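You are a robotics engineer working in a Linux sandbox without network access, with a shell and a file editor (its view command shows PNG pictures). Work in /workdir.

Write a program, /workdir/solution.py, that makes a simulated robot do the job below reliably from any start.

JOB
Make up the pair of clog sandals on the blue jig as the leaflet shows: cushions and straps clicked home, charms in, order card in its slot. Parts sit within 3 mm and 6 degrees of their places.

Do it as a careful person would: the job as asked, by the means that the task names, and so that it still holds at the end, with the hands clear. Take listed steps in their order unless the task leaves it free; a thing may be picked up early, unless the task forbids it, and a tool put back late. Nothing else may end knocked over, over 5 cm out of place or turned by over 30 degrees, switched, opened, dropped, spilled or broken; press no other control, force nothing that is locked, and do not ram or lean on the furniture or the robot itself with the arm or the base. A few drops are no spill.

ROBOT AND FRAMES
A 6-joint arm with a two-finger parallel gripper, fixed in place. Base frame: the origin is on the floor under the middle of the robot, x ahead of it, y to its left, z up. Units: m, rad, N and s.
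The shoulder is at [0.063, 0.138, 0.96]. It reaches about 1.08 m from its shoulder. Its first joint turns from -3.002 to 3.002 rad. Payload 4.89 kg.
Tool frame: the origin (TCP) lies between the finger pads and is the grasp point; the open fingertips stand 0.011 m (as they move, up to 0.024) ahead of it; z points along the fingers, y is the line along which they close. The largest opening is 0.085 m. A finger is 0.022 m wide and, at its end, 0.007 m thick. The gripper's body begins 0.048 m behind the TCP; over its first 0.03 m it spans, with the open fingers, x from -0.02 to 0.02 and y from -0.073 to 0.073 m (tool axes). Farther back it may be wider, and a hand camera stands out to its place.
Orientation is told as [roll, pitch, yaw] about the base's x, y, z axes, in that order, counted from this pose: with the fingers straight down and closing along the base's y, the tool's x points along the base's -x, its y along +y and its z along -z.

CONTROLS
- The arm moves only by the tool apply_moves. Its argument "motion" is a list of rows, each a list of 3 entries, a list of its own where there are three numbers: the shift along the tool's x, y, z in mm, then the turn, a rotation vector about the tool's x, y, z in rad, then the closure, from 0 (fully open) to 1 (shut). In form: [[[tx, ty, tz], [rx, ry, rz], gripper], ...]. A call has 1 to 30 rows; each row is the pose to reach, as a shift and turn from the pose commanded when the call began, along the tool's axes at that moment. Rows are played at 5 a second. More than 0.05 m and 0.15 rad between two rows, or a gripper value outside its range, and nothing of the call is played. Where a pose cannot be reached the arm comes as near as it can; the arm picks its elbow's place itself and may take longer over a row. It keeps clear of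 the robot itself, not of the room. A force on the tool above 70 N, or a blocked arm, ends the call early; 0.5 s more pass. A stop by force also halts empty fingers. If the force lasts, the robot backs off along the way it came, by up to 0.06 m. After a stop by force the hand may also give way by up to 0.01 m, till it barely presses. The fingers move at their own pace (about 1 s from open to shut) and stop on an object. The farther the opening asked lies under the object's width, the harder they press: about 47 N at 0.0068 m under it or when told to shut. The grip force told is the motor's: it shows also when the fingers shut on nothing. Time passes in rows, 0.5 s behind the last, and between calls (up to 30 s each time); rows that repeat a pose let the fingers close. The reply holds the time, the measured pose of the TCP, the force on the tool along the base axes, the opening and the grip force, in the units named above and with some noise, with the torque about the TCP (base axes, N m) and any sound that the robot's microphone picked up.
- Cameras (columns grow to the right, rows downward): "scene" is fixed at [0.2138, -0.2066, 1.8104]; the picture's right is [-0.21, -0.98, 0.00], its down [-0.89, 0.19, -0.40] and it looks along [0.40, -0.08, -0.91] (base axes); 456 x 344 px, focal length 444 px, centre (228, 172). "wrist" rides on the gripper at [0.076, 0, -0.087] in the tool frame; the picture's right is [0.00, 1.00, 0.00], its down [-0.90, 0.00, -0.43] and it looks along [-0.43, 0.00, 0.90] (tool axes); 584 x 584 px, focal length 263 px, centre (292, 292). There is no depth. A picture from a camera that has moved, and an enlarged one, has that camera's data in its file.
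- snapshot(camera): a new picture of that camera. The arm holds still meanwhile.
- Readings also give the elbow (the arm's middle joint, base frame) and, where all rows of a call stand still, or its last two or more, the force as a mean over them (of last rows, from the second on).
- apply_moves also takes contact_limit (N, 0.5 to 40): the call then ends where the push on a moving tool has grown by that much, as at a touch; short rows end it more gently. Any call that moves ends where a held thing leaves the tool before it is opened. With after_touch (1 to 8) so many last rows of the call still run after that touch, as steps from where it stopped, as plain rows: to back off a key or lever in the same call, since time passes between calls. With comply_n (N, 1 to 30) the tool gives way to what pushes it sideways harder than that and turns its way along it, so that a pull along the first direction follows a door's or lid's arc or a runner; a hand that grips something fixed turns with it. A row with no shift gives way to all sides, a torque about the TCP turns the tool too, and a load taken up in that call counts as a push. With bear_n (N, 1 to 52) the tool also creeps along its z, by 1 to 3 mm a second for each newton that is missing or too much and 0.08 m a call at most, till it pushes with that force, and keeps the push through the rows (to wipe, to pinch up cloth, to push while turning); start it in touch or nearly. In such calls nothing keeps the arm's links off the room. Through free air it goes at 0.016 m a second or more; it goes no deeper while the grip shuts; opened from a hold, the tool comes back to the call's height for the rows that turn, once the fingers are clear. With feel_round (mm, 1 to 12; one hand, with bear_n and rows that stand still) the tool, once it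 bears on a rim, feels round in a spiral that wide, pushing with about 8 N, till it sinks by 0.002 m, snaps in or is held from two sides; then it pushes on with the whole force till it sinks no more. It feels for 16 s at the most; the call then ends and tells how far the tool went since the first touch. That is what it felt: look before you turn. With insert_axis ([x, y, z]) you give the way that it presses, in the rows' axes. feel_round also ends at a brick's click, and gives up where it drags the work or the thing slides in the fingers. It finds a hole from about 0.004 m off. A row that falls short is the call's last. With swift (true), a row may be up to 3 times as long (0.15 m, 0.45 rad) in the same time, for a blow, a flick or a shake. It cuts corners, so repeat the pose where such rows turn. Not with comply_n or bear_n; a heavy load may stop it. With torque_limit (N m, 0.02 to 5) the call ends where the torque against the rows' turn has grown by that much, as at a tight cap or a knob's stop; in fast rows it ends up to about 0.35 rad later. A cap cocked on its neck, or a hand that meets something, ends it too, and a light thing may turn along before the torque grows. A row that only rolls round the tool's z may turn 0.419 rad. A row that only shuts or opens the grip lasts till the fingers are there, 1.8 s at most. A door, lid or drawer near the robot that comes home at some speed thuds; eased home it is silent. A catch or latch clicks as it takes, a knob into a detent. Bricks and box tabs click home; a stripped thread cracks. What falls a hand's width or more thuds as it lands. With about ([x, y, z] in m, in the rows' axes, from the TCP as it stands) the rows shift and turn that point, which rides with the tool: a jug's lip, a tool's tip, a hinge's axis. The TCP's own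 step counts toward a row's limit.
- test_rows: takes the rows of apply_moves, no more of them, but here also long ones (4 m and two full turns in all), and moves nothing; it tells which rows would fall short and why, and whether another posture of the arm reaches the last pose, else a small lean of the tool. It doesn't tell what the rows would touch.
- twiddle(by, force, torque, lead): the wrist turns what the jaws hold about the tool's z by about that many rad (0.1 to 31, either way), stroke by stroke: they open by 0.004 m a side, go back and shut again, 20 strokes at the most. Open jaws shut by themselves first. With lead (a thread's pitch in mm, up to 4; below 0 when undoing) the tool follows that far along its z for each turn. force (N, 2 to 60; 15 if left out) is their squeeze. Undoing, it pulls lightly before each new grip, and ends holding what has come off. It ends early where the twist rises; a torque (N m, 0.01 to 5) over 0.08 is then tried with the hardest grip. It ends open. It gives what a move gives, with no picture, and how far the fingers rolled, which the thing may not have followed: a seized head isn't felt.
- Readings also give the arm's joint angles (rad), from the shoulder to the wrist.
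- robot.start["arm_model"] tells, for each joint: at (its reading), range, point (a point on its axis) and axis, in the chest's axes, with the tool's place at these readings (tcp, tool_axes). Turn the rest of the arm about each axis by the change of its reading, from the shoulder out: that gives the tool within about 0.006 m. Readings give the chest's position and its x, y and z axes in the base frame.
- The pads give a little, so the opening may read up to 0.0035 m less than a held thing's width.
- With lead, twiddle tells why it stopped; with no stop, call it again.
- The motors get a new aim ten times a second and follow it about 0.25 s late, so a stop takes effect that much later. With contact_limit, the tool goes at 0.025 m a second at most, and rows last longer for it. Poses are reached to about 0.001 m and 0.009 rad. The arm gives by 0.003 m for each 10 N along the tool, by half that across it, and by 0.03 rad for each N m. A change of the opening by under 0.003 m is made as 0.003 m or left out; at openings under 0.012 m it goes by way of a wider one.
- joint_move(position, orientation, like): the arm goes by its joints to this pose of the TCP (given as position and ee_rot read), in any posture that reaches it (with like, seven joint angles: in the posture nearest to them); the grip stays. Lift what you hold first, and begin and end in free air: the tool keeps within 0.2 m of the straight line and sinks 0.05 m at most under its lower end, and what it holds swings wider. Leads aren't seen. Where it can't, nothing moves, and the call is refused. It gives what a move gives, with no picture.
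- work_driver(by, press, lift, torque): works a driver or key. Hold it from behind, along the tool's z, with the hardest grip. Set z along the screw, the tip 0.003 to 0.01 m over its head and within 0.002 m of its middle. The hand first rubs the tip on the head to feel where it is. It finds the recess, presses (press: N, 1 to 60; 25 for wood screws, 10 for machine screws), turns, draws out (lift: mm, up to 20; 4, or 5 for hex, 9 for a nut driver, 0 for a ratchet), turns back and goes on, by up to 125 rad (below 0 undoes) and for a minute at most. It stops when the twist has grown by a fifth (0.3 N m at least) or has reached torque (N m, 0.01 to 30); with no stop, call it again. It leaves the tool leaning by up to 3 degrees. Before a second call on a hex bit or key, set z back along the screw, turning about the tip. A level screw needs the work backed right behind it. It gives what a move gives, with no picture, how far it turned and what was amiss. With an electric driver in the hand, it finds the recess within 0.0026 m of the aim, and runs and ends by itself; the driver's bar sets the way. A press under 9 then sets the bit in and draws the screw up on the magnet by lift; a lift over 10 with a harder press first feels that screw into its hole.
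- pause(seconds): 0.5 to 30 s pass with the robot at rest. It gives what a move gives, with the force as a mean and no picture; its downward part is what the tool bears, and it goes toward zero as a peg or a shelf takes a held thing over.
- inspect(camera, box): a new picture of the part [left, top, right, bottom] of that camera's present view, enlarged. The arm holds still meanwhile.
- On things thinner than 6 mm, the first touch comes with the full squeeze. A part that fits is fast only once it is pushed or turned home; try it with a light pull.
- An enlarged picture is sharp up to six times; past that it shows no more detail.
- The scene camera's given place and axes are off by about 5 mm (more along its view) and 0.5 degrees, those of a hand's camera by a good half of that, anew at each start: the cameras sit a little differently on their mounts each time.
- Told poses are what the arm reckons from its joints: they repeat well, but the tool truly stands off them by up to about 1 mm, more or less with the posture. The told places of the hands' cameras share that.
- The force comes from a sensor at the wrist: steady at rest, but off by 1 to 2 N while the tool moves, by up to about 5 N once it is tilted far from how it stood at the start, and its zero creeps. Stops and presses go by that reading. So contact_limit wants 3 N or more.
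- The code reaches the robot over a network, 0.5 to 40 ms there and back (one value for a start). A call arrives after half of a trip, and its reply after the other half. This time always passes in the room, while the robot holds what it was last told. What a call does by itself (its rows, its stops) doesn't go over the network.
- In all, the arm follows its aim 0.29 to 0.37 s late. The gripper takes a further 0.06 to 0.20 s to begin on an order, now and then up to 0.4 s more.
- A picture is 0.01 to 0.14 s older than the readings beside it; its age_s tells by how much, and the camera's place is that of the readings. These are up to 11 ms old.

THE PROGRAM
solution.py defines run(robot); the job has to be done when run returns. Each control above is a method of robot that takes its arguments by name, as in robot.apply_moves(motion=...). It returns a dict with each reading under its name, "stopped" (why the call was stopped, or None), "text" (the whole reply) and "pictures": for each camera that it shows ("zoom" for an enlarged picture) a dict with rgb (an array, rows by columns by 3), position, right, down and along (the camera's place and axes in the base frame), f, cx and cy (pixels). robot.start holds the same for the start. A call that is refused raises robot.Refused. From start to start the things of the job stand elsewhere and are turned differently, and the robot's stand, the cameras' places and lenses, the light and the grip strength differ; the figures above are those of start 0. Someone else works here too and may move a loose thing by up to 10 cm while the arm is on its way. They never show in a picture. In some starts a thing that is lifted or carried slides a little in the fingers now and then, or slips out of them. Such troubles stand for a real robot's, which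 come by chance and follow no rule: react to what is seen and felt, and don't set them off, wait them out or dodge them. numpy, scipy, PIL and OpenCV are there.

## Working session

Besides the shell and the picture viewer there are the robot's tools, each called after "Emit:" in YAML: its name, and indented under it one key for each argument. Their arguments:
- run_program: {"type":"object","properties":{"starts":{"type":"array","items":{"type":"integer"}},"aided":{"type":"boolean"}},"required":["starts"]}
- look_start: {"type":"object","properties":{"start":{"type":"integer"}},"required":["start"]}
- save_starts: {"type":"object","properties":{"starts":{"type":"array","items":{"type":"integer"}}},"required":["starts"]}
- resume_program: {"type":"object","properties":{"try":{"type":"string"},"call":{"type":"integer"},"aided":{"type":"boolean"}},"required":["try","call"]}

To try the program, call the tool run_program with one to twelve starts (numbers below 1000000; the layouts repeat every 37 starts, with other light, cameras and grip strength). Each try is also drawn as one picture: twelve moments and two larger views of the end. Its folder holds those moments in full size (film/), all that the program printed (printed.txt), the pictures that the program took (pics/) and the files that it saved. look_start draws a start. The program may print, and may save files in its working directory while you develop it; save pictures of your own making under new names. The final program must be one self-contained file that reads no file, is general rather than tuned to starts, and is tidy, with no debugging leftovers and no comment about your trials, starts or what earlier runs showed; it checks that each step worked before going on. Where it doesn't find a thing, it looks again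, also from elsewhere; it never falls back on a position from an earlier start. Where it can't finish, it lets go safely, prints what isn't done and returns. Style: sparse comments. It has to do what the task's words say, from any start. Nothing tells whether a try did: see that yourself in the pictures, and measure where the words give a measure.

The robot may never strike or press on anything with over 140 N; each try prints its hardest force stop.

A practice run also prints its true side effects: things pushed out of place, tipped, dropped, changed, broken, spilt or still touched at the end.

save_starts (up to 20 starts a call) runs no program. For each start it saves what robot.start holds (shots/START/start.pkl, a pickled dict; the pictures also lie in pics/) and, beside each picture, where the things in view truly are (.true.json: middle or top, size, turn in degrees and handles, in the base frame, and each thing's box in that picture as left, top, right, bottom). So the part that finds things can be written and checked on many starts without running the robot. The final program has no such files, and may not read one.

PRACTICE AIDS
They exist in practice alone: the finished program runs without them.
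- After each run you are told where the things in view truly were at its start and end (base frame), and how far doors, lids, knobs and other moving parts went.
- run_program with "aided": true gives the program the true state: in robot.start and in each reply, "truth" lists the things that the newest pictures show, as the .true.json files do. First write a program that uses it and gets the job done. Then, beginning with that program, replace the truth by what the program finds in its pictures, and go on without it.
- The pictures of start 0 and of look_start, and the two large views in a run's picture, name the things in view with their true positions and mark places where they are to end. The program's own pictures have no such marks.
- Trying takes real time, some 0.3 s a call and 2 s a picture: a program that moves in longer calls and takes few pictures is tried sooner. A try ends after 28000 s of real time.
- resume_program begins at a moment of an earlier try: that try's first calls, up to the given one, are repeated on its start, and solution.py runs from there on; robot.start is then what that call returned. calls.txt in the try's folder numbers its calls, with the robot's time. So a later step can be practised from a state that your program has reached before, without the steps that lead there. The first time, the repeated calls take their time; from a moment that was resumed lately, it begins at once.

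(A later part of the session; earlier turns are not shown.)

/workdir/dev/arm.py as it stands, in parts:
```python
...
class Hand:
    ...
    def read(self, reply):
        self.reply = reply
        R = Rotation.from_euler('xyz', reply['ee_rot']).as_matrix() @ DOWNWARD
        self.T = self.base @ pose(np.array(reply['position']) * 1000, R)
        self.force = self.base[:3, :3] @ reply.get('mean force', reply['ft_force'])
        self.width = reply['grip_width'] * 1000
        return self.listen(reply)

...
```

```bash
cd /workdir && grep -n "order card" runs/024_start49/log.txt | head; sed -n '/^c893 /,/^c925 /p' runs/024_start49/text.txt | cut -c1-420
```

```text
405:c528    shot 138 round order card 0.86 daisy 0.72
422:c548    shot 144 round order card 0.86 daisy 0.72
439:c568    shot 150 round order card 0.86 daisy 0.72
527:c670    shot 183 round order card 0.86 daisy 0.72
544:c692    shot 189 round order card 0.86 daisy 0.72
603:c767    shot 211 round order card 0.86 stud 0.68
673:c851    shot 237 round order card 0.86 stud 0.72
696:c878 == order card 1
703:c884    shot 249 examine order card 0.78
704:c884 examined order card 0.78 [148.0 -199.6 3.4]r[0.0 -6.3 -0.0] tilt 6.25 moved [1.1 0.1 -0.4]
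c893 inspect {'camera': 'wrist', 'box': [0, 69, 349, 418]} 0 1.67 times; it has an f, cx and cy of its own
c894 apply_moves {'contact_limit': 5} 4 time_s: 1753.9 | position: [0.6243, -0.3506, 0.8299] | ee_rot: [0.002, 0.005, -2.368] | ft_force: [0.0, 0.8, 0.7] | moment: [-0.06, -0.05, 0.01] | grip_width: 0.0016 | grasp_force: 29.8 | 
c895 apply_moves {} 4 time_s: 1755.4 | position: [0.6243, -0.3509, 0.8275] | ee_rot: [0.003, 0.01, -2.368] | ft_force: [0.4, 1.8, 0.5] | moment: [-0.11, 0.01, 0.0] | grip_width: 0.0016 | grasp_force: 29.7 | 
c896 apply_moves {} 4 time_s: 1756.9 | position: [0.6243, -0.3504, 0.8275] | ee_rot: [0.003, 0.004, -2.369] | ft_force: [0.9, 1.6, 0.5] | moment: [-0.06, -0.02, -0.01] | grip_width: 0.0016 | grasp_force: 29.3 | 
c897 apply_moves {'contact_limit': 5} 19 time_s: 1759.2 | position: [0.6247, -0.3507, 0.8228] | ee_rot: [0.003, 0.002, -2.369] | ft_force: [0.3, 0.3, 1.1] | moment: [-0.07, 0.0, 0.0] | grip_width: 0.0016 | grasp_force: 30.0 | stopped in row 9: the force on the tool changed by as much as was asked; the commanded pose now lies on the row's line, as far along as the tool got
c898 apply_moves {'contact_limit': 6} 15 time_s: 1760.7 | position: [0.6248, -0.3508, 0.8228] | ee_rot: [0.003, 0.002, -2.369] | ft_force: [0.3, 0.4, 1.0] | moment: [-0.07, 0.02, 0.01] | grip_width: 0.0016 | grasp_force: 30.3 | stopped in row 5: the force on the tool changed by as much as was asked; the commanded pose now lies on the row's line, as far along as the tool got
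c899 apply_moves {} 2 time_s: 1761.8 | position: [0.6245, -0.3504, 0.8305] | ee_rot: [0.003, 0.002, -2.369] | ft_force: [0.0, 0.9, -0.2] | moment: [-0.12, 0.02, -0.03] | grip_width: 0.0016 | grasp_force: 29.9 | 
c900 apply_moves {} 1 time_s: 1762.7 | position: [0.6245, -0.3498, 0.8387] | ee_rot: [-0.003, 0.007, -2.368] | ft_force: [-0.1, 0.6, -0.4] | moment: [-0.08, -0.03, 0.0] | grip_width: 0.0016 | grasp_force: 29.8 | 
c901 inspect {'camera': 'wrist', 'box': [204, 257, 378, 431]} 0 3.36 times; it has an f, cx and cy of its own
c902 inspect {'camera': 'wrist', 'box': [221, 226, 365, 370]} 0 4.06 times; it has an f, cx and cy of its own
c903 inspect {'camera': 'wrist', 'box': [0, 65, 362, 427]} 0 1.61 times; it has an f, cx and cy of its own
c904 apply_moves {'contact_limit': 5} 2 time_s: 1764.3 | position: [0.6247, -0.3499, 0.8346] | ee_rot: [-0.002, 0.005, -2.368] | ft_force: [0.1, 0.2, 0.6] | moment: [-0.06, 0.04, 0.02] | grip_width: 0.0016 | grasp_force: 29.9 | stopped in row 2: the force on the tool changed by as much as was asked; the commanded pose now lies on the row's line, as far along as the tool got
c905 apply_moves {} 2 time_s: 1765.3 | position: [0.6242, -0.3499, 0.8426] | ee_rot: [0.002, 0.012, -2.369] | ft_force: [0.0, 0.6, 0.1] | moment: [-0.07, 0.02, -0.01] | grip_width: 0.0016 | grasp_force: 29.6 | 
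c906 apply_moves {} 1 time_s: 1766.2 | position: [0.6234, -0.3509, 0.8393] | ee_rot: [0.002, 0.012, -2.369] | ft_force: [0.0, 0.9, 0.1] | moment: [-0.1, 0.02, 0.0] | grip_width: 0.0016 | grasp_force: 30.1 | 
c907 inspect {'camera': 'wrist', 'box': [204, 257, 378, 431]} 0 3.36 times; it has an f, cx and cy of its own
c908 inspect {'camera': 'wrist', 'box': [220, 224, 364, 368]} 0 4.06 times; it has an f, cx and cy of its own
c909 inspect {'camera': 'wrist', 'box': [0, 63, 364, 427]} 0 1.60 times; it has an f, cx and cy of its own
c910 apply_moves {'contact_limit': 5} 2 time_s: 1768.2 | position: [0.6236, -0.351, 0.8345] | ee_rot: [0.007, 0.019, -2.369] | ft_force: [-0.4, 0.7, 0.1] | moment: [-0.09, -0.05, -0.03] | grip_width: 0.0016 | grasp_force: 29.9 | stopped in row 2: the force on the tool changed by as much as was asked; the commanded pose now lies on the row's line, as far along as the tool got
c911 apply_moves {} 2 time_s: 1769.3 | position: [0.6233, -0.3512, 0.8424] | ee_rot: [0.007, 0.019, -2.369] | ft_force: [0.5, 1.0, -0.1] | moment: [-0.13, 0.07, -0.02] | grip_width: 0.0016 | grasp_force: 30.1 | 
c912 apply_moves {} 1 time_s: 1770.2 | position: [0.6245, -0.3508, 0.8396] | ee_rot: [0.002, 0.012, -2.368] | ft_force: [-0.4, 0.9, 0.5] | moment: [-0.1, -0.07, -0.03] | grip_width: 0.0016 | grasp_force: 30.3 | 
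c913 inspect {'camera': 'wrist', 'box': [204, 257, 378, 431]} 0 3.36 times; it has an f, cx and cy of its own
c914 inspect {'camera': 'wrist', 'box': [220, 225, 363, 368]} 0 4.08 times; it has an f, cx and cy of its own
c915 inspect {'camera': 'wrist', 'box': [0, 66, 362, 428]} 0 1.61 times; it has an f, cx and cy of its own
c916 apply_moves {'contact_limit': 5} 2 time_s: 1772.2 | position: [0.6236, -0.3511, 0.8346] | ee_rot: [0.003, 0.011, -2.368] | ft_force: [0.2, 0.8, 1.4] | moment: [-0.08, 0.03, 0.0] | grip_width: 0.0016 | grasp_force: 30.5 | stopped in row 2: the force on the tool changed by as much as was asked; the commanded pose now lies on the row's line, as far along as the tool got
c917 apply_moves {} 2 time_s: 1773.2 | position: [0.6233, -0.3513, 0.8426] | ee_rot: [0.004, 0.01, -2.37] | ft_force: [-0.2, 0.7, -0.7] | moment: [-0.1, -0.02, -0.01] | grip_width: 0.0016 | grasp_force: 30.0 | 
c918 pause {'seconds': 1.0} 0 time_s: 1774.8 | position: [0.6234, -0.3514, 0.8425] | ee_rot: [0.004, 0.01, -2.37] | ft_force: [-0.2, 0.8, -0.7] | mean force: [-0.21, 0.89, -0.63] | moment: [-0.12, -0.03, -0.01] | grip_width: 0.0016 | grasp_force: 29.8 | 
c919 apply_moves {} 5 time_s: 1776.5 | position: [0.6236, -0.3513, 0.8727] | ee_rot: [0.004, 0.01, -2.37] | ft_force: [-0.1, 1.0, 0.0] | moment: [-0.13, -0.01, -0.01] | grip_width: 0.0016 | grasp_force: 30.3 | 
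c920 apply_moves {} 8 time_s: 1778.9 | position: [0.4876, -0.498, 0.8227] | ee_rot: [0.115, 0.033, -2.36] | ft_force: [0.3, 0.9, 0.4] | moment: [-0.12, 0.07, -0.01] | grip_width: 0.0016 | grasp_force: 30.5 | 
c921 inspect {'camera': 'wrist', 'box': [204, 257, 377, 430]} 0 3.38 times; it has an f, cx and cy of its own
c922 apply_moves {'contact_limit': 3.5} 14 time_s: 1780.7 | position: [0.4879, -0.4981, 0.8207] | ee_rot: [0.115, 0.033, -2.36] | ft_force: [0.1, 0.8, 1.3] | moment: [-0.07, 0.07, -0.02] | grip_width: 0.0016 | grasp_force: 29.6 | stopped in row 4: the force on the tool changed by as much as was asked; the commanded pose now lies on the row's line, as far along as the tool got
c923 apply_moves {} 2 time_s: 1781.8 | position: [0.4879, -0.4981, 0.8207] | ee_rot: [0.115, 0.033, -2.36] | ft_force: [0.1, 0.7, 1.0] | mean force: [0.13, 0.72, 1.05] | moment: [-0.05, 0.05, -0.03] | grip_width: 0.008 | grasp_force: 0.1 | 
c924 apply_moves {} 3 time_s: 1783.0 | position: [0.4878, -0.498, 0.8458] | ee_rot: [0.115, 0.033, -2.36] | ft_force: [0.0, 0.9, 0.0] | moment: [-0.11, 0.0, -0.03] | grip_width: 0.008 | grasp_force: 0.2 | 
c925 apply_moves {} 3 time_s: 1784.3 | position: [0.4877, -0.4976, 0.8712] | ee_rot: [0.115, 0.033, -2.36] | ft_force: [0.5, 0.7, 0.0] | moment: [-0.09, 0.09, -0.03] | grip_width: 0.008 | grasp_force: 0.0 | 
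```

```bash
cd /workdir && cat dev/shots.py dev/vision.py && python3 dev/shots.py 024_start49:250,251,252,253,254,259 -s 500 -c 3
```

```text
import sys, pickle; sys.path.insert(0,'/workdir/dev')
from job import *
K={k.name:k for k in KINDS+[JIG_KIND]}
def load(run):
    extra,shots=pickle.load(open(f'/workdir/runs/{run}/shots.pkl','rb'))
    out={}
    for n,name,data,things in shots:
        out[n]=(name,data,[(K[a],T,s) for a,T,s in things])
    return extra,out
def view_of(d):
    v=View(dict(rgb=cv2.imdecode(d['jpg'],1),f=d['f'],cx=d['cx'],cy=d['cy']),d['T'])
    v.tool,v.width=d['tool'],d['width']; v.blockers=[(pads_shape(v.width),v.tool),(linkage_shape(v.width),v.tool)]
    return v
def over(v,things,size=330,label='',crop=None):
    im=(255*(v.rgb/255.)**.8).astype(np.uint8)
    M=np.float32([[size/len(im),0,0],[0,size/len(im),0]])
    if crop is not None:
        c,r=crop; p=v.project(c); z=size/(2*r*v.scale(c)); M=np.float32([[z,0,size/2-z*p[0]],[0,z,size/2-z*p[1]]])
    im=cv2.warpAffine(im,M,(size,size),flags=cv2.INTER_CUBIC)
    for k,T,*_ in things:
        sh=getattr(k,'shape',k)
        kk,part,kind=edge_points(sh,T,v,200)
        if len(kk):
            for q in edge_frame(sh,T,v,kk,part)[1]: cv2.circle(im,tuple(np.int32((M@np.r_[q,1])*16)),9,(0,255,0),-1,cv2.LINE_AA,4)
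    cv2.putText(im,label,(2,12),0,.42,(0,0,255))
    return im
def grid(ims,nc,name='/workdir/tmp/a.png'):
    ims=list(ims)
    while len(ims)%nc: ims.append(ims[0]*0)
    cv2.imwrite(name,np.vstack([np.hstack(ims[i:i+nc]) for i in range(0,len(ims),nc)])[...,::-1])
def scene_of(extra):
    sc=Scene(); sc.board,sc.richness=extra['board'],extra['richness']; sc.fix(LEAFLET,extra['leaflet']); return sc
if __name__=='__main__':
    # shots.py run:n,n run:n ... [-s size] [-c cols]
    a=sys.argv[1:]; size=int(a[a.index('-s')+1]) if '-s' in a else 330; nc=int(a[a.index('-c')+1]) if '-c' in a else 4
    ims=[]
    for spec in a:
        if ':' not in spec: continue
        run,ns=spec.split(':'); e,S=load(run)
        for n in map(int,ns.split(',')):
            name,data,things=S[n]
            for d in data: ims.append(over(view_of(d),things,size,'%s %d %s %s'%(run[4:],n,name,' '.join('%.2f'%t[2] for t in things[:1]))))
    grid(ims,min(nc,len(ims)))
from parts import *


def boldness(view, pixels, normal, pitch):
    """For each trial placing of an outline, how well it lies on edges of the picture."""
    tone = cv2.GaussianBlur(np.sqrt(view.tone), (0, 0), pitch * 0.7)
    a, b = (sample(tone, pixels + s * pitch * normal) for s in (-1, 1))
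    contrast = np.linalg.norm(a - b, axis=2) / ((a + b).mean(2) + 0.1)
    return (contrast / (contrast + 0.15)).mean(1)


def outline_of(shape, T, view):
    return edge_frame(shape, T, view, *edge_points(shape, T, view, 200, creases=False)[:2])


def slide(shape, T, view, reach):
    """The picture shift, up to reach pixels, that lays the shape's edges best on the picture's."""
    _, pixels, normal = outline_of(shape, T, view)
    if len(pixels) < 10:
        return np.zeros(2)
    pitch = max(1.0, reach / 16)
    grid = np.arange(-reach, reach + 0.1, pitch)
    shifts = lattice(grid, grid, [0])[:, :2]
    return shifts[boldness(view, pixels + shifts[:, None], normal, pitch).argmax()]


def camera_shift(shape, T, view):
    """The shift of the camera, along its own axes, that lays the shape's edges best on the picture's."""
    points, _, normal = outline_of(shape, T, view)
    shifts, pitch = lattice(range(-12, 13), range(-12, 13), range(-20, 21)), 0.6 * view.scale(points.mean(0))
    scores = [boldness(view, view.project(points - some[:, None] @ view.T[:3, :3].T), normal, pitch) for some in np.array_split(shifts, 20)]
    return shifts[np.concatenate(scores).argmax()]


def slips(shape, T, view, pivot, count=3):
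    """The likeliest poses of a part that has slid between the pads, from T; all in the tool's frame."""
    points, _, normal = outline_of(shape, T, view)
    if len(points) < 10:
        return []
    pitch, shifts = max(1.0, 0.5 * view.scale(pivot)), lattice(range(-10, 11), [0], range(-5, 16))
    reach = np.linalg.norm((points - pivot)[:, ::2], axis=1).max()
    found = []
    for tilt in np.arange(-0.45, 0.45, max(1.2 / reach, 0.02)):
        R = turn(EY * tilt)
        scores = boldness(view, view.project((points - pivot) @ R.T + pivot + shifts[:, None]), normal, pitch)
        found.append((scores.max(), tilt, pose(pivot + shifts[scores.argmax()], R) @ pose(-pivot) @ T))
    best = []
    for _, tilt, P in sorted(found, key=lambda f: -f[0]):
        if len(best) < count and all(abs(tilt - other) * reach > 3 for other, _ in best):
            best.append((tilt, P))
    return [P for _, P in best]


def match_edges(shape, T, view, reach, shift=0.0, count=260, others=()):
    """Points on the shape's edges with the picture edges found for them: points, targets, normals, weights."""
    k, part, kind = edge_points(shape, T, view, count, others=others)
    if len(k) == 0:
        return np.zeros((0, 3)), np.zeros((0, 2)), np.zeros((0, 2)), np.zeros(0)
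    points, pixels, normal = edge_frame(shape, T, view, k, part)
    along, contrast = find_edges(view, pixels + shift, normal, reach, np.where(kind == 0, shape.paint[k], -1))
    weight = contrast ** 2 / (contrast ** 2 + 0.06 ** 2) * np.array([1, 0.4, 1])[kind]
    return points, pixels + shift + along[:, None] * normal, normal, weight


FREE = np.array([30, 30, 30, 1, 1, 1.0])
FLAT = np.array([30, 30, 30, 1e-4, 1e-4, 1.0])


class Fit:
    def __init__(self, T, score, seen):
        self.T, self.score, self.seen = T, score, seen


def refine(shape, T, views, reaches, spread=FREE, count=260, others=()):
    """Fit the shape's pose to the pictures. Reaches are in millimetres; spread is the doubt about the given pose."""
    first = T
    for reach in reaches:
        matches = []
        for view in views:
            scale = view.scale(T[:3, 3])
            points, *rest = match_edges(shape, T, view, max(2.0, reach * scale), count=count, others=others)
            matches.append((view, scale, apply(inv(T), points), *rest))
        for _ in range(3):
            H, g = np.diag(1 / spread ** 2), offset(T, first) / spread ** 2
            for view, scale, points, targets, normal, weight in matches:
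                points = apply(T, points)
                q = apply(inv(view.T), points)
                slope = np.c_[normal, -(normal * q[:, :2]).sum(1) / q[:, 2]] * (view.f / q[:, 2:]) @ view.T[:3, :3].T
                J = np.c_[slope, np.cross(points - T[:3, 3], slope)] / scale
                error = ((targets - view.project(points)) * normal).sum(1) / scale
                width = max(reach / 2.5, 0.8 / scale)
                w = weight / (1 + (error / width) ** 2) ** 1.5 / (8 * width ** 2)
                H, g = H + J.T @ (J * w[:, None]), g + J.T @ (w * error)
            T = nudge(T, np.linalg.solve(H, g))
    return Fit(T, *agreement(shape, T, views, count, others))


def agreement(shape, T, views, count=260, others=()):
    """The share of the shape's visible outline that lies on an edge of the pictures, and how much of it shows."""
    hits = []
    for view in views:
        k, part, _ = edge_points(shape, T, view, count, False, others)
        if len(k):
            _, pixels, normal = edge_frame(shape, T, view, k, part)
            near = max(1.2, 0.4 * view.scale(T[:3, 3]))
            along, contrast = find_edges(view, pixels, normal, 2 * near)
            hits.append(contrast ** 2 / (contrast ** 2 + 0.05 ** 2) / (1 + (along / near) ** 4))
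    hits = np.concatenate(hits + [np.zeros(0)])
    return (hits.mean() if len(hits) > 15 else 0.0), len(hits) / (count * len(views))
```

View /workdir/tmp/a.png

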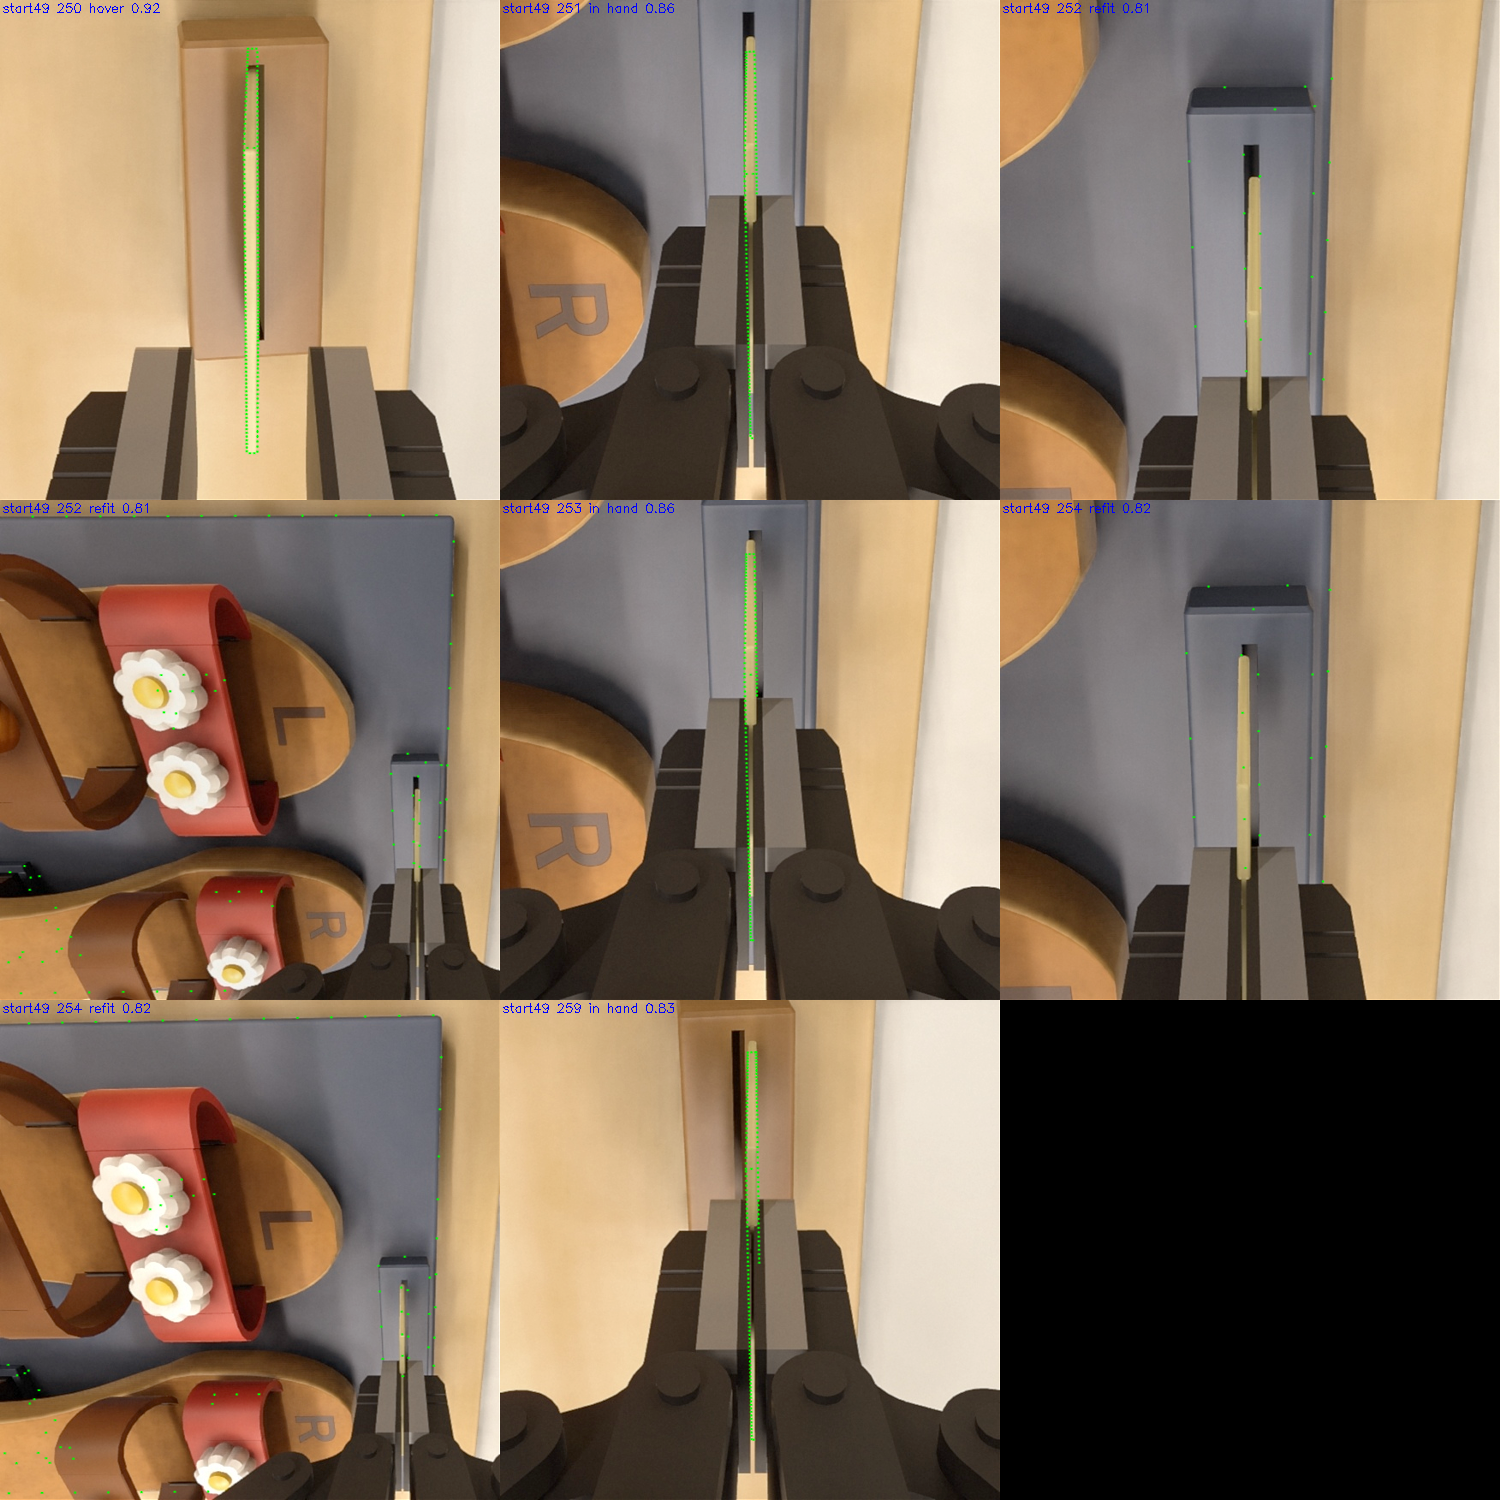

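```bash
cd /workdir && cat dev/slides.py; grep -h -A1 "in hand" runs/0{17,18,19,20,21,22,23,24}_start*/log.txt | python3 -c "
import sys,re
import numpy as np
L=sys.stdin.read().split('\n')
rows=[]
for a,b in zip(L,L[1:]):
    m=re.match(r'c\d+ in hand (\S+) (\S+) \[(.*)\] \[(.*)\]',a)
    if m and 'shot' in b:
        d=np.array(m[3].split(),float); r=np.array(m[4].split(),float)
        if np.linalg.norm(d)>3 or abs(r[1])>4: rows.append((b.split('in hand')[1],m[1],m[2],d,r))
for r in sorted(rows,key=lambda r:r[0]): print(*r)
print(len(rows))
"
```

```text
import sys,re,glob,numpy as np
for d in sorted(glob.glob('/workdir/runs/%s_start*'%sys.argv[1])):
    L=open(d+'/log.txt').read().split('\n')
    for i,l in enumerate(L):
        if re.match(r'c\d+ in hand \d',l):
            v=[float(x) for x in re.findall(r'-?\d+\.\d+',l)]
            if np.hypot(v[2],v[4])>float(sys.argv[2]) or abs(v[6])>5 or v[1]<0.68:
                nxt=[m for m in L[i:i+14] if 'lowered' in m or 'set down' in m][:2]
                sl=[m for m in L[:i] if ' plan ' in m][-1].split('slants')[1].split()[:2]
                print(d[14:].replace('_start',':'),' '.join(L[i+1].split()[2:-1]).replace('in hand ',''),*v[:2],'dx',v[2],'dz',v[4],'tilt',v[6],'sl',int(float(sl[1])),'|',*[re.sub(r'c\d+ +(lowered)?','',m.split(' short')[0])+(m.split('short')[1][:4] if 'short' in m else '') for m in nxt])
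 cushion 0.67 0.53 0.67 [ 0.6  0.  -0.5] [ 0.1  6.  -0.1]
 cushion 0.69 0.64 0.69 [ 0.9 -0.  -2. ] [ 0.2  4.8 -0.2]
 cushion 0.70 0.59 0.70 [ 0.7 -0.1 -0.9] [-0.1  6.2 -0. ]
 cushion 0.70 0.65 0.70 [ 0.7 -0.  -1.8] [ 0.3  4.7 -0.3]
 cushion 0.72 0.65 0.72 [-0.2 -0.2  2.6] [ 0.6 -6.7  0.2]
 cushion 0.72 0.46 0.72 [-3.5  0.1 -1.3] [-0.5  0.3 -0.4]
 cushion 0.73 0.54 0.73 [ 1.1  0.  -0.5] [-0.5  8.8  0.5]
 cushion 0.73 0.60 0.73 [ 0.7 -0.1  0.2] [ 0.1  8.  -0. ]
 cushion 0.74 0.65 0.74 [ 2.8 -0.1 -1.6] [0.6 4.1 0.3]
 cushion 0.75 0.61 0.75 [ 0.5 -0.  -1. ] [ 0.2  5.9 -0.1]
 cushion 0.75 0.46 0.75 [ 0.5 -0.   4. ] [-0.2  4.4  0.1]
 cushion 0.75 0.49 0.75 [ 0.5 -0.   3.1] [-0.1  3.4  0.1]
 cushion 0.81 0.64 0.81 [0.4 0.  1.2] [-0.2  8.5  0.1]
 cushion 0.89 0.76 0.89 [-0.3  0.   0.2] [  0.1 -10.5   0.5]
 daisy 0.84 0.74 0.84 [-1.2  0.   2.6] [-0.1  4.2 -0. ]
 daisy 0.85 0.79 0.85 [-2.8 -0.1  2.1] [ 0.1 -5.  -0.2]
 daisy 0.85 0.78 0.85 [-3.  -0.   2.3] [-0.1 -5.9 -0.1]
 daisy 0.85 0.78 0.85 [-3.2 -0.   2.4] [ 0.  -5.3 -0.2]
 daisy 0.86 0.81 0.86 [-3.5  0.1  3.8] [ 0.2 -5.2 -0. ]
 daisy 0.87 0.81 0.87 [-3.  -0.1  2.4] [-0.1 -5.2 -0.1]
 daisy 0.90 0.83 0.90 [-1.9  0.1  1.7] [ 0.  -4.3  0.2]
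 heel 0.84 0.84 0.84 [-3.3 -0.1  0.7] [-0.1 -1.7 -0.3]
 heel 0.86 0.86 0.86 [-3.2  0.1  1.1] [ 0.2 -2.3  0.1]
 heel 0.88 0.17 0.88 [-5.   0.   1.6] [ 0.  -3.6  0. ]
 heel 0.90 0.29 0.90 [-6.6  0.   2. ] [ 0.2 -4.2 -0.2]
 heel 0.90 0.22 0.90 [-5.3 -0.4  0.4] [ 0.1  0.4 -0.7]
 heel 0.92 0.84 0.92 [-1.3  0.  -1.8] [0.1 4.1 0.1]
 heel tip 0.46 0.22 0.46 [ 0.6  0.2 15.4] [ 0.   6.3 -0.1]
 heel tip 0.54 0.39 0.54 [-3.  -0.   5.2] [ 0.7 -0.9 -1. ]
 heel tip 0.56 0.25 0.56 [ 4.7 -0.3 -2.2] [-0.  26.1  0.9]
 heel tip 0.59 0.42 0.59 [ 3.8  0.2 -2.1] [-0.1 13.1  0.3]
 heel tip 0.62 0.35 0.62 [ 5.1 -0.1 -2.3] [-0.7 16.2  0.8]
 heel tip 0.65 0.41 0.65 [-0.1 -0.2 -5.4] [0.  4.2 1.1]
 heel tip 0.69 0.36 0.69 [ 4.6 -0.  -0.7] [-0.5 15.4 -0.6]
 heel tip 0.76 0.54 0.76 [ 2.2 -0.1 -2.8] [ 0.1  8.4 -0.4]
 heel tip 0.78 0.45 0.78 [-4.9 -0.4  9. ] [ 0.4 -9.4 -2.2]
 heel tip 0.80 0.41 0.80 [-0.7 -0.3 -5.4] [0.4 3.7 2. ]
 heel tip 0.83 0.37 0.83 [ 4.7 -0.  -1.6] [-0.7 15.  -0.7]
 heel tip 0.83 0.59 0.83 [ 3.8  0.2 -2.4] [0.9 5.9 1.9]
 heel tip 0.83 0.39 0.83 [ 4.6  0.  -2.1] [-0.7 14.3 -0.6]
 heel tip 0.84 0.69 0.84 [-1.7  0.  -0.2] [-0.1 -5.  -0. ]
 heel tip 0.84 0.40 0.84 [ 4.3  0.  -2. ] [-0.8 14.  -0.3]
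 heel tip 0.86 0.49 0.86 [ 2.7 -0.2 -3.8] [ 0.6 10.5 -0.4]
 heel tip 0.88 0.61 0.88 [ 2.  -0.2 -2.2] [0.7 7.8 0.1]
 heel tip 0.88 0.61 0.88 [ 2.1 -0.2 -2.7] [0.8 8.6 0.2]
 instep strap 0.78 0.43 0.78 [ 4.2 -0.  -0.7] [ 0.1  4.1 -0.3]
 instep strap 0.80 0.58 0.80 [ 6.3 -0.   1.9] [0.2 8.5 0.2]
 instep strap 0.80 0.27 0.80 [-1.1  0.1 -4.2] [-0.3  2.8  0.1]
 instep strap 0.85 0.67 0.85 [ 3.1 -0.1  0.4] [0.  2.9 0.1]
 left sole 0.78 0.38 0.78 [-0.8  1.1 -5.1] [-0.7  3.3  0.3]
 left sole 0.78 0.19 0.78 [ 1.3 -0.3 -9. ] [-0.   6.5 -0.2]
 left sole 0.81 0.22 0.81 [ 1.3 -0.2 -8.2] [-0.2  6.1 -0.1]
 right sole 0.47 0.23 0.47 [-1.6  0.5 -6. ] [0.2 6.  0.5]
 right sole 0.70 0.16 0.70 [-1.5  0.1 -8.3] [0.1 6.7 0. ]
 right sole 0.71 0.21 0.71 [ 0.3  0.4 -9.5] [-0.1  6.9  0.2]
 right sole 0.75 0.51 0.75 [ 0.7  1.  -3.4] [0.2 1.5 0.5]
 right sole 0.75 0.21 0.75 [ 1.4 -0.1 -9.9] [0.1 7.  0. ]
 stud 0.89 0.81 0.89 [-2.4 -0.  -0.4] [  0.2 -12.4   0.1]
 toe strap 0.41 0.19 0.41 [-9.6  0.   7.5] [ 0.3  2.8 -0.5]
 toe strap 0.89 0.30 0.89 [-1.4 -0.1 -4.2] [-0.  -0.1  0.2]
60
```

```bash
cd /workdir && grep -h -A14 "== order card 1" runs/0{17,18,19,20,21,22,23,24}_start*/log.txt | grep -E "plan|lowered" | cut -c1-150 | head -5; for d in runs/0{17,18,19,20,21,22,23,24}_start*; do sed -n '/== order card 1/,$p' $d/log.txt | grep -E "lowered" | cut -c1-80 | sed "s|^|$(basename $d) |"; done
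```

```text
c523 plan direct cost 0.07 w 1.60 gap 6.00 short 0.00 slants 4.98 0.00 place [135.1 -0.4 18.0]r[0.0 -0.0 -0.0]
c536    lowered [0.1 -0.1 -1.4] short 0 [-0.1 -1.4 2.0] stopped in row 18: the force on the tool changed by as much 
c524 plan direct cost 0.07 w 1.60 gap 6.00 short 0.00 slants 4.33 0.00 place [135.1 -0.1 18.0]r[0.0 -0.0 0.0]
c536    lowered [0.9 -0.4 -1.5] short 0 [-0.4 0.1 3.6] 
c624 plan direct cost 0.08 w 1.60 gap 6.00 short 0.00 slants 5.56 0.00 place [135.2 -0.1 18.0]r[-0.0 -0.0 -0.0]
017_start1 c536    lowered [0.1 -0.1 -1.4] short 0 [-0.1 -1.4 2.0] stopped in row 18: the f
017_start11 c536    lowered [0.9 -0.4 -1.5] short 0 [-0.4 0.1 3.6] 
017_start2 c638    lowered [0.0 0.4 -1.4] short 0 [-0.9 -0.6 3.9] 
017_start3 c573    lowered [0.2 0.1 -1.2] short 0 [0.3 -0.0 1.1] stopped in row 18: the for
017_start4 c689    lowered [0.4 0.1 10.3] short 0 [-0.4 -0.1 0.2] stopped in row 7: the for
017_start4 c690    lowered [-0.2 -0.2 -1.3] short 0 [-0.3 0.6 0.7] stopped in row 15: the f
017_start5 c547    lowered [-0.7 -0.1 -1.4] short 0 [0.0 -0.8 0.8] stopped in row 18: the f
017_start6 c616    lowered [0.2 -0.1 -1.4] short 0 [-0.7 0.0 1.2] stopped in row 18: the fo
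017_start8 c548    lowered [-0.0 0.4 -1.6] short 0 [0.4 0.1 0.8] stopped in row 18: the for
017_start9 c513    lowered [0.6 -0.2 -0.8] short 0 [0.1 -0.3 -0.3] stopped in row 18: the f
018_start0 c619    lowered [0.2 0.3 -1.6] short 0 [-0.3 2.0 4.8] 
018_start12 c599    lowered [0.3 0.2 -1.3] short 0 [1.3 -1.3 0.9] stopped in row 18: the for
018_start13 c503    lowered [0.2 -0.0 -1.5] short 0 [1.1 0.6 0.2] stopped in row 18: the for
018_start14 c620    lowered [0.5 -0.3 -1.7] short 0 [-0.1 0.4 3.7] 
018_start17 c556    lowered [0.1 -0.2 8.2] short 0 [-0.1 0.4 0.2] stopped in row 10: the for
018_start17 c557    lowered [0.2 -0.5 8.0] short 0 [0.2 -0.2 0.3] stopped in row 4: the forc
018_start17 c566    lowered [0.2 -0.2 -3.4] short 0 [-1.3 0.7 2.6] 
018_start18 c598    lowered [0.2 0.1 11.3] short 0 [0.8 -0.6 -0.1] stopped in row 7: the for
018_start18 c599    lowered [0.2 0.1 11.3] short 0 [0.8 -0.4 -0.2] stopped in row 6: the for
018_start18 c607    lowered [-0.3 0.3 11.3] short 0 [0.5 -0.2 0.6] stopped in row 7: the for
018_start18 c608    lowered [-0.2 0.3 11.2] short 0 [0.8 -0.5 0.6] stopped in row 6: the for
018_start18 c609    lowered [3.3 -0.0 -0.8] short 0 [-0.0 -0.2 6.3] stopped in row 3: it san
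018_start18 c643    lowered [0.2 -0.1 11.5] short 0 [-0.0 -1.0 -0.2] stopped in row 7: the f
018_start18 c644    lowered [0.2 -0.1 11.5] short 0 [-0.0 -0.4 0.5] stopped in row 5: the fo
018_start18 c655    lowered [0.1 0.1 11.4] short 0 [0.3 -0.6 0.1] stopped in row 6: the forc
018_start18 c656    lowered [0.2 0.1 11.4] short 0 [-0.0 -1.0 0.5] stopped in row 5: the for
018_start18 c657    lowered [4.1 -0.1 -0.7] short 0 [-0.3 -0.5 6.8] stopped in row 3: it san
018_start18 c690    lowered [0.3 0.2 11.0] short 0 [0.0 -0.0 -0.6] stopped in row 7: the for
018_start18 c691    lowered [0.4 0.1 11.0] short 0 [0.3 -0.0 -0.6] stopped in row 6: the for
018_start18 c700    lowered [-0.1 0.5 11.3] short 0 [0.4 -0.3 0.3] stopped in row 7: the for
018_start18 c701    lowered [-0.0 0.4 11.2] short 0 [0.5 -0.2 0.4] stopped in row 5: the for
018_start18 c702    lowered [4.6 -0.6 -1.1] short 0 [-0.3 -0.6 6.6] stopped in row 3: it san
018_start18 c736    lowered [-0.2 0.1 10.7] short 0 [0.8 -0.6 -0.1] stopped in row 7: the fo
018_start18 c737    lowered [-0.1 0.2 10.7] short 0 [0.8 -0.4 -0.1] stopped in row 5: the fo
018_start18 c746    lowered [0.2 -0.2 10.6] short 0 [0.3 -0.0 0.2] stopped in row 7: the for
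018_start18 c747    lowered [0.2 -0.3 10.6] short 0 [0.3 -0.1 -0.5] stopped in row 6: the fo
018_start18 c748    lowered [3.6 -0.2 -1.3] short 0 [-0.5 -0.1 6.4] stopped in row 3: it san
018_start19 c533    lowered [-0.1 -0.2 -1.0] short 0 [0.4 0.1 0.8] stopped in row 18: the fo
018_start42 c533    lowered [0.2 -0.1 -1.4] short 0 [-0.3 -0.6 0.9] stopped in row 18: the f
021_start10 c571    lowered [0.2 0.0 -1.5] short 0 [-0.8 0.1 3.9] 
021_start14 c566    lowered [-0.1 -0.2 -0.6] short 0 [-0.2 0.6 0.5] stopped in row 18: the f
021_start15 c648    lowered [0.3 -0.4 7.4] short 0 [-0.8 -0.6 -1.3] stopped in row 10: the f
021_start15 c649    lowered [0.1 -0.3 -2.3] short 0 [-0.7 -0.1 2.1] 
021_start16 c588    lowered [-0.4 -0.2 -1.7] short 0 [-0.7 0.1 4.1] 
021_start18 c603    lowered [0.0 -0.2 -1.3] short 0 [0.5 -1.2 0.2] stopped in row 18: the fo
021_start38 c625    lowered [0.1 -0.2 -0.9] short 0 [-0.0 -2.0 -0.2] stopped in row 18: the 
021_start39 c624    lowered [-0.2 -0.1 -1.6] short 0 [0.1 -0.2 0.6] stopped in row 18: the f
021_start40 c525    lowered [0.2 0.3 -1.3] short 0 [0.2 -0.2 1.1] stopped in row 18: the for
021_start40 c579    lowered [-0.1 0.1 11.9] short 0 [-0.0 -0.1 0.6] stopped in row 7: the fo
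021_start40 c580    lowered [-0.2 -0.1 11.8] short 0 [0.2 -0.2 0.8] stopped in row 5: the fo
021_start40 c592    lowered [0.1 -0.3 1.0] short 0 [0.7 -0.3 1.0] stopped in row 17: the for
021_start41 c556    lowered [-0.0 0.2 -1.9] short 0 [1.1 -0.7 1.0] stopped in row 18: the fo
021_start43 c546    lowered [-0.1 0.3 -1.5] short 0 [-0.1 0.8 1.2] stopped in row 18: the fo
021_start44 c647    lowered [-0.2 0.1 -2.0] short 0 [0.6 -0.4 1.7] stopped in row 18: the fo
022_start46 c781    lowered [-0.0 -0.0 -0.7] short 0 [0.7 -1.7 1.4] stopped in row 19: the f
022_start54 c1051    lowered [-0.1 0.3 -2.0] short 0 [-0.3 0.6 0.7] stopped in row 19: the f
022_start56 c783    lowered [-0.0 -0.4 -0.4] short 0 [0.3 0.3 0.8] stopped in row 19: the fo
024_start47 c715    lowered [0.4 0.5 -0.2] short 0 [-0.5 -0.4 0.4] stopped in row 19: the fo
024_start48 c943    lowered [-0.1 0.2 1.3] short 0 [-1.6 -0.6 0.6] stopped in row 19: the fo
024_start49 c897    lowered [0.4 0.0 10.2] short 0 [-0.0 0.4 1.1] stopped in row 9: the forc
024_start49 c898    lowered [0.5 0.0 10.2] short 0 [-0.1 0.5 1.0] stopped in row 5: the forc
024_start54 c1009    lowered [0.1 0.1 10.3] short 0 [-0.1 0.5 0.6] stopped in row 9: the for
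024_start54 c1010    lowered [0.2 0.0 10.3] short 0 [-0.2 0.5 0.6] stopped in row 5: the for
024_start54 c1018    lowered [-0.3 0.1 9.9] short 0 [-0.2 0.4 0.4] stopped in row 9: the for
024_start54 c1019    lowered [-0.3 0.1 9.9] short 0 [-0.0 0.4 0.5] stopped in row 5: the for
024_start54 c1020    lowered [-1.1 -1.0 -1.3] short 0 [-1.4 0.7 6.9] stopped in row 3: it sa
```

```bash
cd /workdir && cat dev/geom.py | sed -n 1,272p
```

```text
from copy import copy
import numpy as np
import cv2
from scipy.spatial.transform import Rotation

EX, EY, EZ = np.eye(3)
NEAREST = 30.0


def unit(v):
    v = np.asarray(v, float)
    return v / np.maximum(np.linalg.norm(v, axis=-1, keepdims=True), 1e-12)


def turn(vector):
    return cv2.Rodrigues(np.asarray(vector, float))[0]


def rotvec(R):
    return Rotation.from_matrix(R[:3, :3]).as_rotvec()


def pose(p=(0, 0, 0), R=None):
    T = np.eye(4)
    T[:3, 3] = p
    if R is not None:
        T[:3, :3] = R
    return T


def spin(axis, degrees):
    return pose(R=turn(unit(axis) * np.radians(degrees)))


def inv(T):
    return pose(-T[:3, :3].T @ T[:3, 3], T[:3, :3].T)


def apply(T, points):
    return np.asarray(points, float) @ T[:3, :3].T + T[:3, 3]


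def nudge(T, step):
    """Shift T by step[:3] and turn it about its own origin by step[3:], in the outer axes."""
    return pose(T[:3, 3] + step[:3], turn(step[3:]) @ T[:3, :3])


def offset(A, B):
    """The nudge that takes A to B."""
    return np.r_[B[:3, 3] - A[:3, 3], rotvec(B[:3, :3] @ A[:3, :3].T)]


def angle(a, b):
    return np.degrees(np.arccos(np.clip(np.dot(unit(a), unit(b)), -1, 1)))


def level(outline, z):
    outline = np.asarray(outline, float)
    return np.c_[outline, np.full(len(outline), float(z))]


def circle(r, x=0.0, y=0.0, n=20):
    a = np.arange(n) * 2 * np.pi / n
    return np.c_[x + r * np.cos(a), y + r * np.sin(a)]


def rectangle(x0, x1, y0, y1):
    return np.array([[x0, y0], [x1, y0], [x1, y1], [x0, y1]], float)


def lattice(xs, ys, zs):
    return np.stack(np.meshgrid(xs, ys, zs), -1).reshape(-1, 3).astype(float)


class Shape:
    """A triangle mesh with its edges and the outlines of marks and holes on it."""

    def __init__(self):
        self.triangles, self.paints, self.lines = [], [], []

    def loft(self, rings, paint=0):
        rings = np.array(rings, float)
        m, n = rings.shape[:2]
        V = rings.reshape(-1, 3)
        faces = [[i * n + j, i * n + (j + 1) % n, (i + 1) * n + (j + 1) % n, (i + 1) * n + j]
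                 for i in range(m - 1) for j in range(n)]
        faces += [list(range(n))[::-1], list(range((m - 1) * n, m * n))]
        areas = [np.cross(V[f], np.roll(V[f], -1, 0)).sum(0) for f in faces]
        sign = np.sign(sum(a @ V[f[0]] for a, f in zip(areas, faces)))
        sides = {}
        for f, area in zip(faces, areas):
            f = f if sign > 0 else f[::-1]
            if len(f) == 4:
                self.triangles += [V[f[:3]], V[[f[0], f[2], f[3]]]]
            else:
                self.triangles += [np.array([V[f].mean(0), V[a], V[b]]) for a, b in zip(f, f[1:] + f[:1])]
            for a, b in zip(f, f[1:] + f[:1]):
                sides.setdefault((min(a, b), max(a, b)), []).append(unit(area * sign))
        self.paints += [paint] * (len(self.triangles) - len(self.paints))
        for (a, b), (n1, n2) in sides.items():
            self.lines.append(np.r_[V[a], V[b], n1, n2, n1 @ n2 < 0.6, paint])
        return self

    def box(self, x0, x1, y0, y1, z0, z1, paint=0):
        return self.loft([level(rectangle(x0, x1, y0, y1), z) for z in (z0, z1)], paint)

    def lathe(self, profile, x=0.0, y=0.0, n=20, paint=0):
        return self.loft([level(circle(r, x, y, n), z) for r, z in profile], paint)

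    def mark(self, ring, normal=EZ, closed=True):
        for a, b in list(zip(ring, np.roll(ring, -1, 0)))[:None if closed else -1]:
            self.lines.append(np.r_[a, b, normal, normal, 2, -1])
        return self

    def done(self):
        self.triangles, self.paints = np.array(self.triangles), np.array(self.paints)
        lines = np.array(self.lines)
        self.a, self.b, self.n1, self.n2 = (lines[:, i:i + 3] for i in (0, 3, 6, 9))
        self.crease, self.paint = lines[:, 12].astype(int), lines[:, 13].astype(int)
        t = self.triangles
        self.normals = np.cross(t[:, 1] - t[:, 0], t[:, 2] - t[:, 0])
        self.vertices = np.unique(t.reshape(-1, 3).round(3), axis=0)
        volumes = np.linalg.det(t)
        self.centroid = volumes @ t.sum(1) / (4 * volumes.sum())
        return self

    def dust(self, step):
        """Points all over the surface, about that far apart, the corners among them."""
        points = [self.vertices]
        for t in self.triangles:
            n = int(np.linalg.norm(t - np.roll(t, 1, 0), axis=1).max() / step * 1.5) + 1
            points.append(np.array([(i, j, n - i - j) for i in range(n + 1) for j in range(n + 1 - i)]) / n @ t)
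        points = np.concatenate(points)
        return points[np.unique(np.rint(points / step), axis=0, return_index=True)[1]]

    def hides(self, eye, points, slack=0.4):
        """Which points this shape hides from the eye, all in the shape's frame."""
        front = np.einsum('ij,ij->i', self.normals, eye - self.triangles[:, 0]) > 0
        t, normals = self.triangles[front] - eye, self.normals[front]
        rays = points - eye
        inside = np.ones((len(points), len(t)), bool)
        for i in range(3):
            inside &= rays @ np.cross(t[:, i], t[:, (i + 1) % 3]).T < 0
        i, j = np.nonzero(inside)
        part = np.einsum('ij,ij->i', normals[j], t[j, 0]) / np.einsum('ij,ij->i', normals[j], rays[i])
        hidden = np.zeros(len(points), bool)
        hidden[i[(part > 0) & ((1 - part) * np.linalg.norm(rays[i], axis=1) > slack)]] = True
        return hidden


class View:
    """A picture with its camera: T takes camera axes (right, down, along) to the outer frame."""

    def __init__(self, picture, T):
        self.T, self.rgb = T, np.asarray(picture['rgb'])
        self.f, self.centre = picture['f'], np.array([picture['cx'], picture['cy']]) - 0.5
        self.tone = cv2.GaussianBlur((self.rgb.astype(np.float32) / 255) ** 2, (0, 0), 0.9)
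        self.blockers, self.odds = [], None

    def seen_from(self, frame):
        view = copy(self)
        view.T, view.blockers = inv(frame) @ self.T, [(shape, inv(frame) @ T) for shape, T in self.blockers]
        return view

    def project(self, points):
        q = (np.asarray(points, float) - self.T[:3, 3]) @ self.T[:3, :3]
        return q[..., :2] / np.maximum(q[..., 2:], 1e-3) * self.f + self.centre

    def rays(self, pixels):
        q = (np.asarray(pixels, float) - self.centre) / self.f
        return unit(np.concatenate([q, np.ones_like(q[..., :1])], -1) @ self.T[:3, :3].T)

    def on_plane(self, pixels, z):
        rays = self.rays(pixels)
        return self.T[:3, 3] + rays * ((z - self.T[2, 3]) / np.minimum(rays[..., 2:], -1e-3))

    def contains(self, pixels, border=2):
        size = np.array(self.rgb.shape[1::-1])
        return ((pixels > border) & (pixels < size - 1 - border)).all(-1)

    def scale(self, point):
        """Pixels for each millimetre at that point."""
        return self.f / max((point - self.T[:3, 3]) @ self.T[:3, 2], 1.0)


def sample(image, pixels):
    pixels = pixels.astype(np.float32)
    return cv2.remap(image, pixels[..., 0], pixels[..., 1], cv2.INTER_LINEAR, borderMode=cv2.BORDER_REPLICATE)


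def draw(canvas, shape, T, view, corner=(0, 0), zoom=1.0, paint=None):
    """Paint the shape into the canvas, which shows the picture from that corner on at that zoom."""
    T = inv(view.T) @ T
    triangles = apply(T, shape.triangles)
    front = np.nonzero((np.einsum('ij,ij->i', shape.normals @ T[:3, :3].T, triangles[:, 0]) < 0)
                       & (triangles[..., 2].max(1) > NEAREST))[0]
    front = front[np.argsort(-np.linalg.norm(triangles[front].mean(1), axis=1))]

    def pixels(q):
        flat = (q[..., :2] / np.maximum(q[..., 2:], NEAREST) * view.f + view.centre - corner + 0.5) * zoom - 0.5
        return np.int32(flat * 16)

    cut = (triangles[front, :, 2].min(1) < NEAREST).tolist()
    for i, outline, own, behind in zip(front, pixels(triangles[front]), shape.paints[front].tolist(), cut):
        if behind:
            ring = []
            for a, b in zip(triangles[i], np.roll(triangles[i], -1, 0)):
                ring += [a] if a[2] > NEAREST else []
                ring += [a + (b - a) * (NEAREST - a[2]) / (b[2] - a[2])] if (a[2] > NEAREST) != (b[2] > NEAREST) else []
            outline = pixels(np.array(ring))
        cv2.fillConvexPoly(canvas, outline, own if paint is None else paint, 8, 4)
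    return canvas


def edge_points(shape, T, view, count=260, creases=True, others=()):
    """Visible points on the shape's edges: edge numbers, places along them, and kinds (0 outline, 1 crease, 2 mark)."""
    eye = apply(inv(T), view.T[:3, 3])
    sight = unit(eye - shape.a)
    f1, f2 = (np.einsum('ij,ij->i', n, sight) for n in (shape.n1, shape.n2))
    kind = np.where((f1 > 0) != (f2 > 0), 0, -1)
    kind[(shape.crease == 1) & (f1 > 0.1) & (f2 > 0.1) & creases] = 1
    kind[(shape.crease == 2) & (f1 > 0.25)] = 2
    k = np.nonzero(kind >= 0)[0]
    length = np.linalg.norm(view.project(apply(T, shape.a[k])) - view.project(apply(T, shape.b[k])), axis=1)
    length = np.minimum(length, 1500) * np.array([1, 0.6, 1.5])[kind[k]]
    ends = np.cumsum(length)
    at = (np.arange(count) + 0.5) / count * ends[-1]
    i = np.searchsorted(ends, at)
    part = 1 - (ends[i] - at) / length[i]
    k = k[i]
    points = shape.a[k] + part[:, None] * (shape.b[k] - shape.a[k])
    outer = apply(T, points)
    keep = view.contains(view.project(outer)) & ~shape.hides(eye, points)
    for other, To in [*view.blockers, *others]:
        keep &= ~other.hides(apply(inv(To), view.T[:3, 3]), apply(inv(To), outer))
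    return k[keep], part[keep], kind[k[keep]]


def edge_frame(shape, T, view, k, part):
    """Places, pixels and outward picture normals of edge points."""
    along = shape.b[k] - shape.a[k]
    points = apply(T, shape.a[k] + part[:, None] * along)
    pixels = view.project(points)
    tangent = unit(view.project(points + 0.1 * unit(along) @ T[:3, :3].T) - pixels)
    normal = np.c_[-tangent[:, 1], tangent[:, 0]]
    out = view.project(points + 0.1 * (shape.n1[k] + shape.n2[k]) @ T[:3, :3].T) - pixels
    return points, pixels, normal * np.where((normal * out).sum(1) < 0, -1, 1)[:, None]


def find_edges(view, pixels, normal, reach, paints=None):
    """For each point, how far along its normal the likeliest edge lies, and its contrast."""
    n = int(np.ceil(reach)) + 2
    steps = np.arange(-n, n + 1.0)
    line = pixels[:, None] + steps[:, None] * normal[:, None]
    side = np.c_[-normal[:, 1], normal[:, 0]][:, None] * 1.5
    tone = sum(sample(view.tone, line + s * side) for s in (-1, 0, 1)) / 3
    change = tone[:, 2:] - tone[:, :-2]
    grey = change.mean(2, keepdims=True)
    slope = np.sqrt(grey[..., 0] ** 2 + 2 * ((change - grey) ** 2).sum(2))
    light = (tone[:, 4:] + tone[:, :-4]).mean(2) + 0.03
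    left, mid, right = slope[:, :-2], slope[:, 1:-1], slope[:, 2:]
    steps = steps[2:-2]
    contrast = np.where((mid >= left) & (mid > right), mid / light, 0)
    score = contrast / (contrast + 0.15) * np.exp(-0.7 * (steps / reach) ** 2)
    if paints is not None and view.odds is not None:
        for paint in np.unique(paints[(paints >= 0) & (paints < len(view.odds))]):
            at = np.clip(np.rint(line[paints == paint]), 0, len(view.rgb) - 1).astype(int)
            odds = np.tanh(np.float32(view.odds[paint][at[..., 1], at[..., 0]]) / 2)
            score[paints == paint] *= 1 + 0.35 * (odds[:, :-4] - odds[:, 4:])
    i, j = np.arange(len(pixels)), score.argmax(1)
    bend = np.minimum(left[i, j] - 2 * mid[i, j] + right[i, j], -1e-9)
    return steps[j] + np.clip(0.5 * (left[i, j] - right[i, j]) / bend, -0.5, 0.5), contrast[i, j]
```

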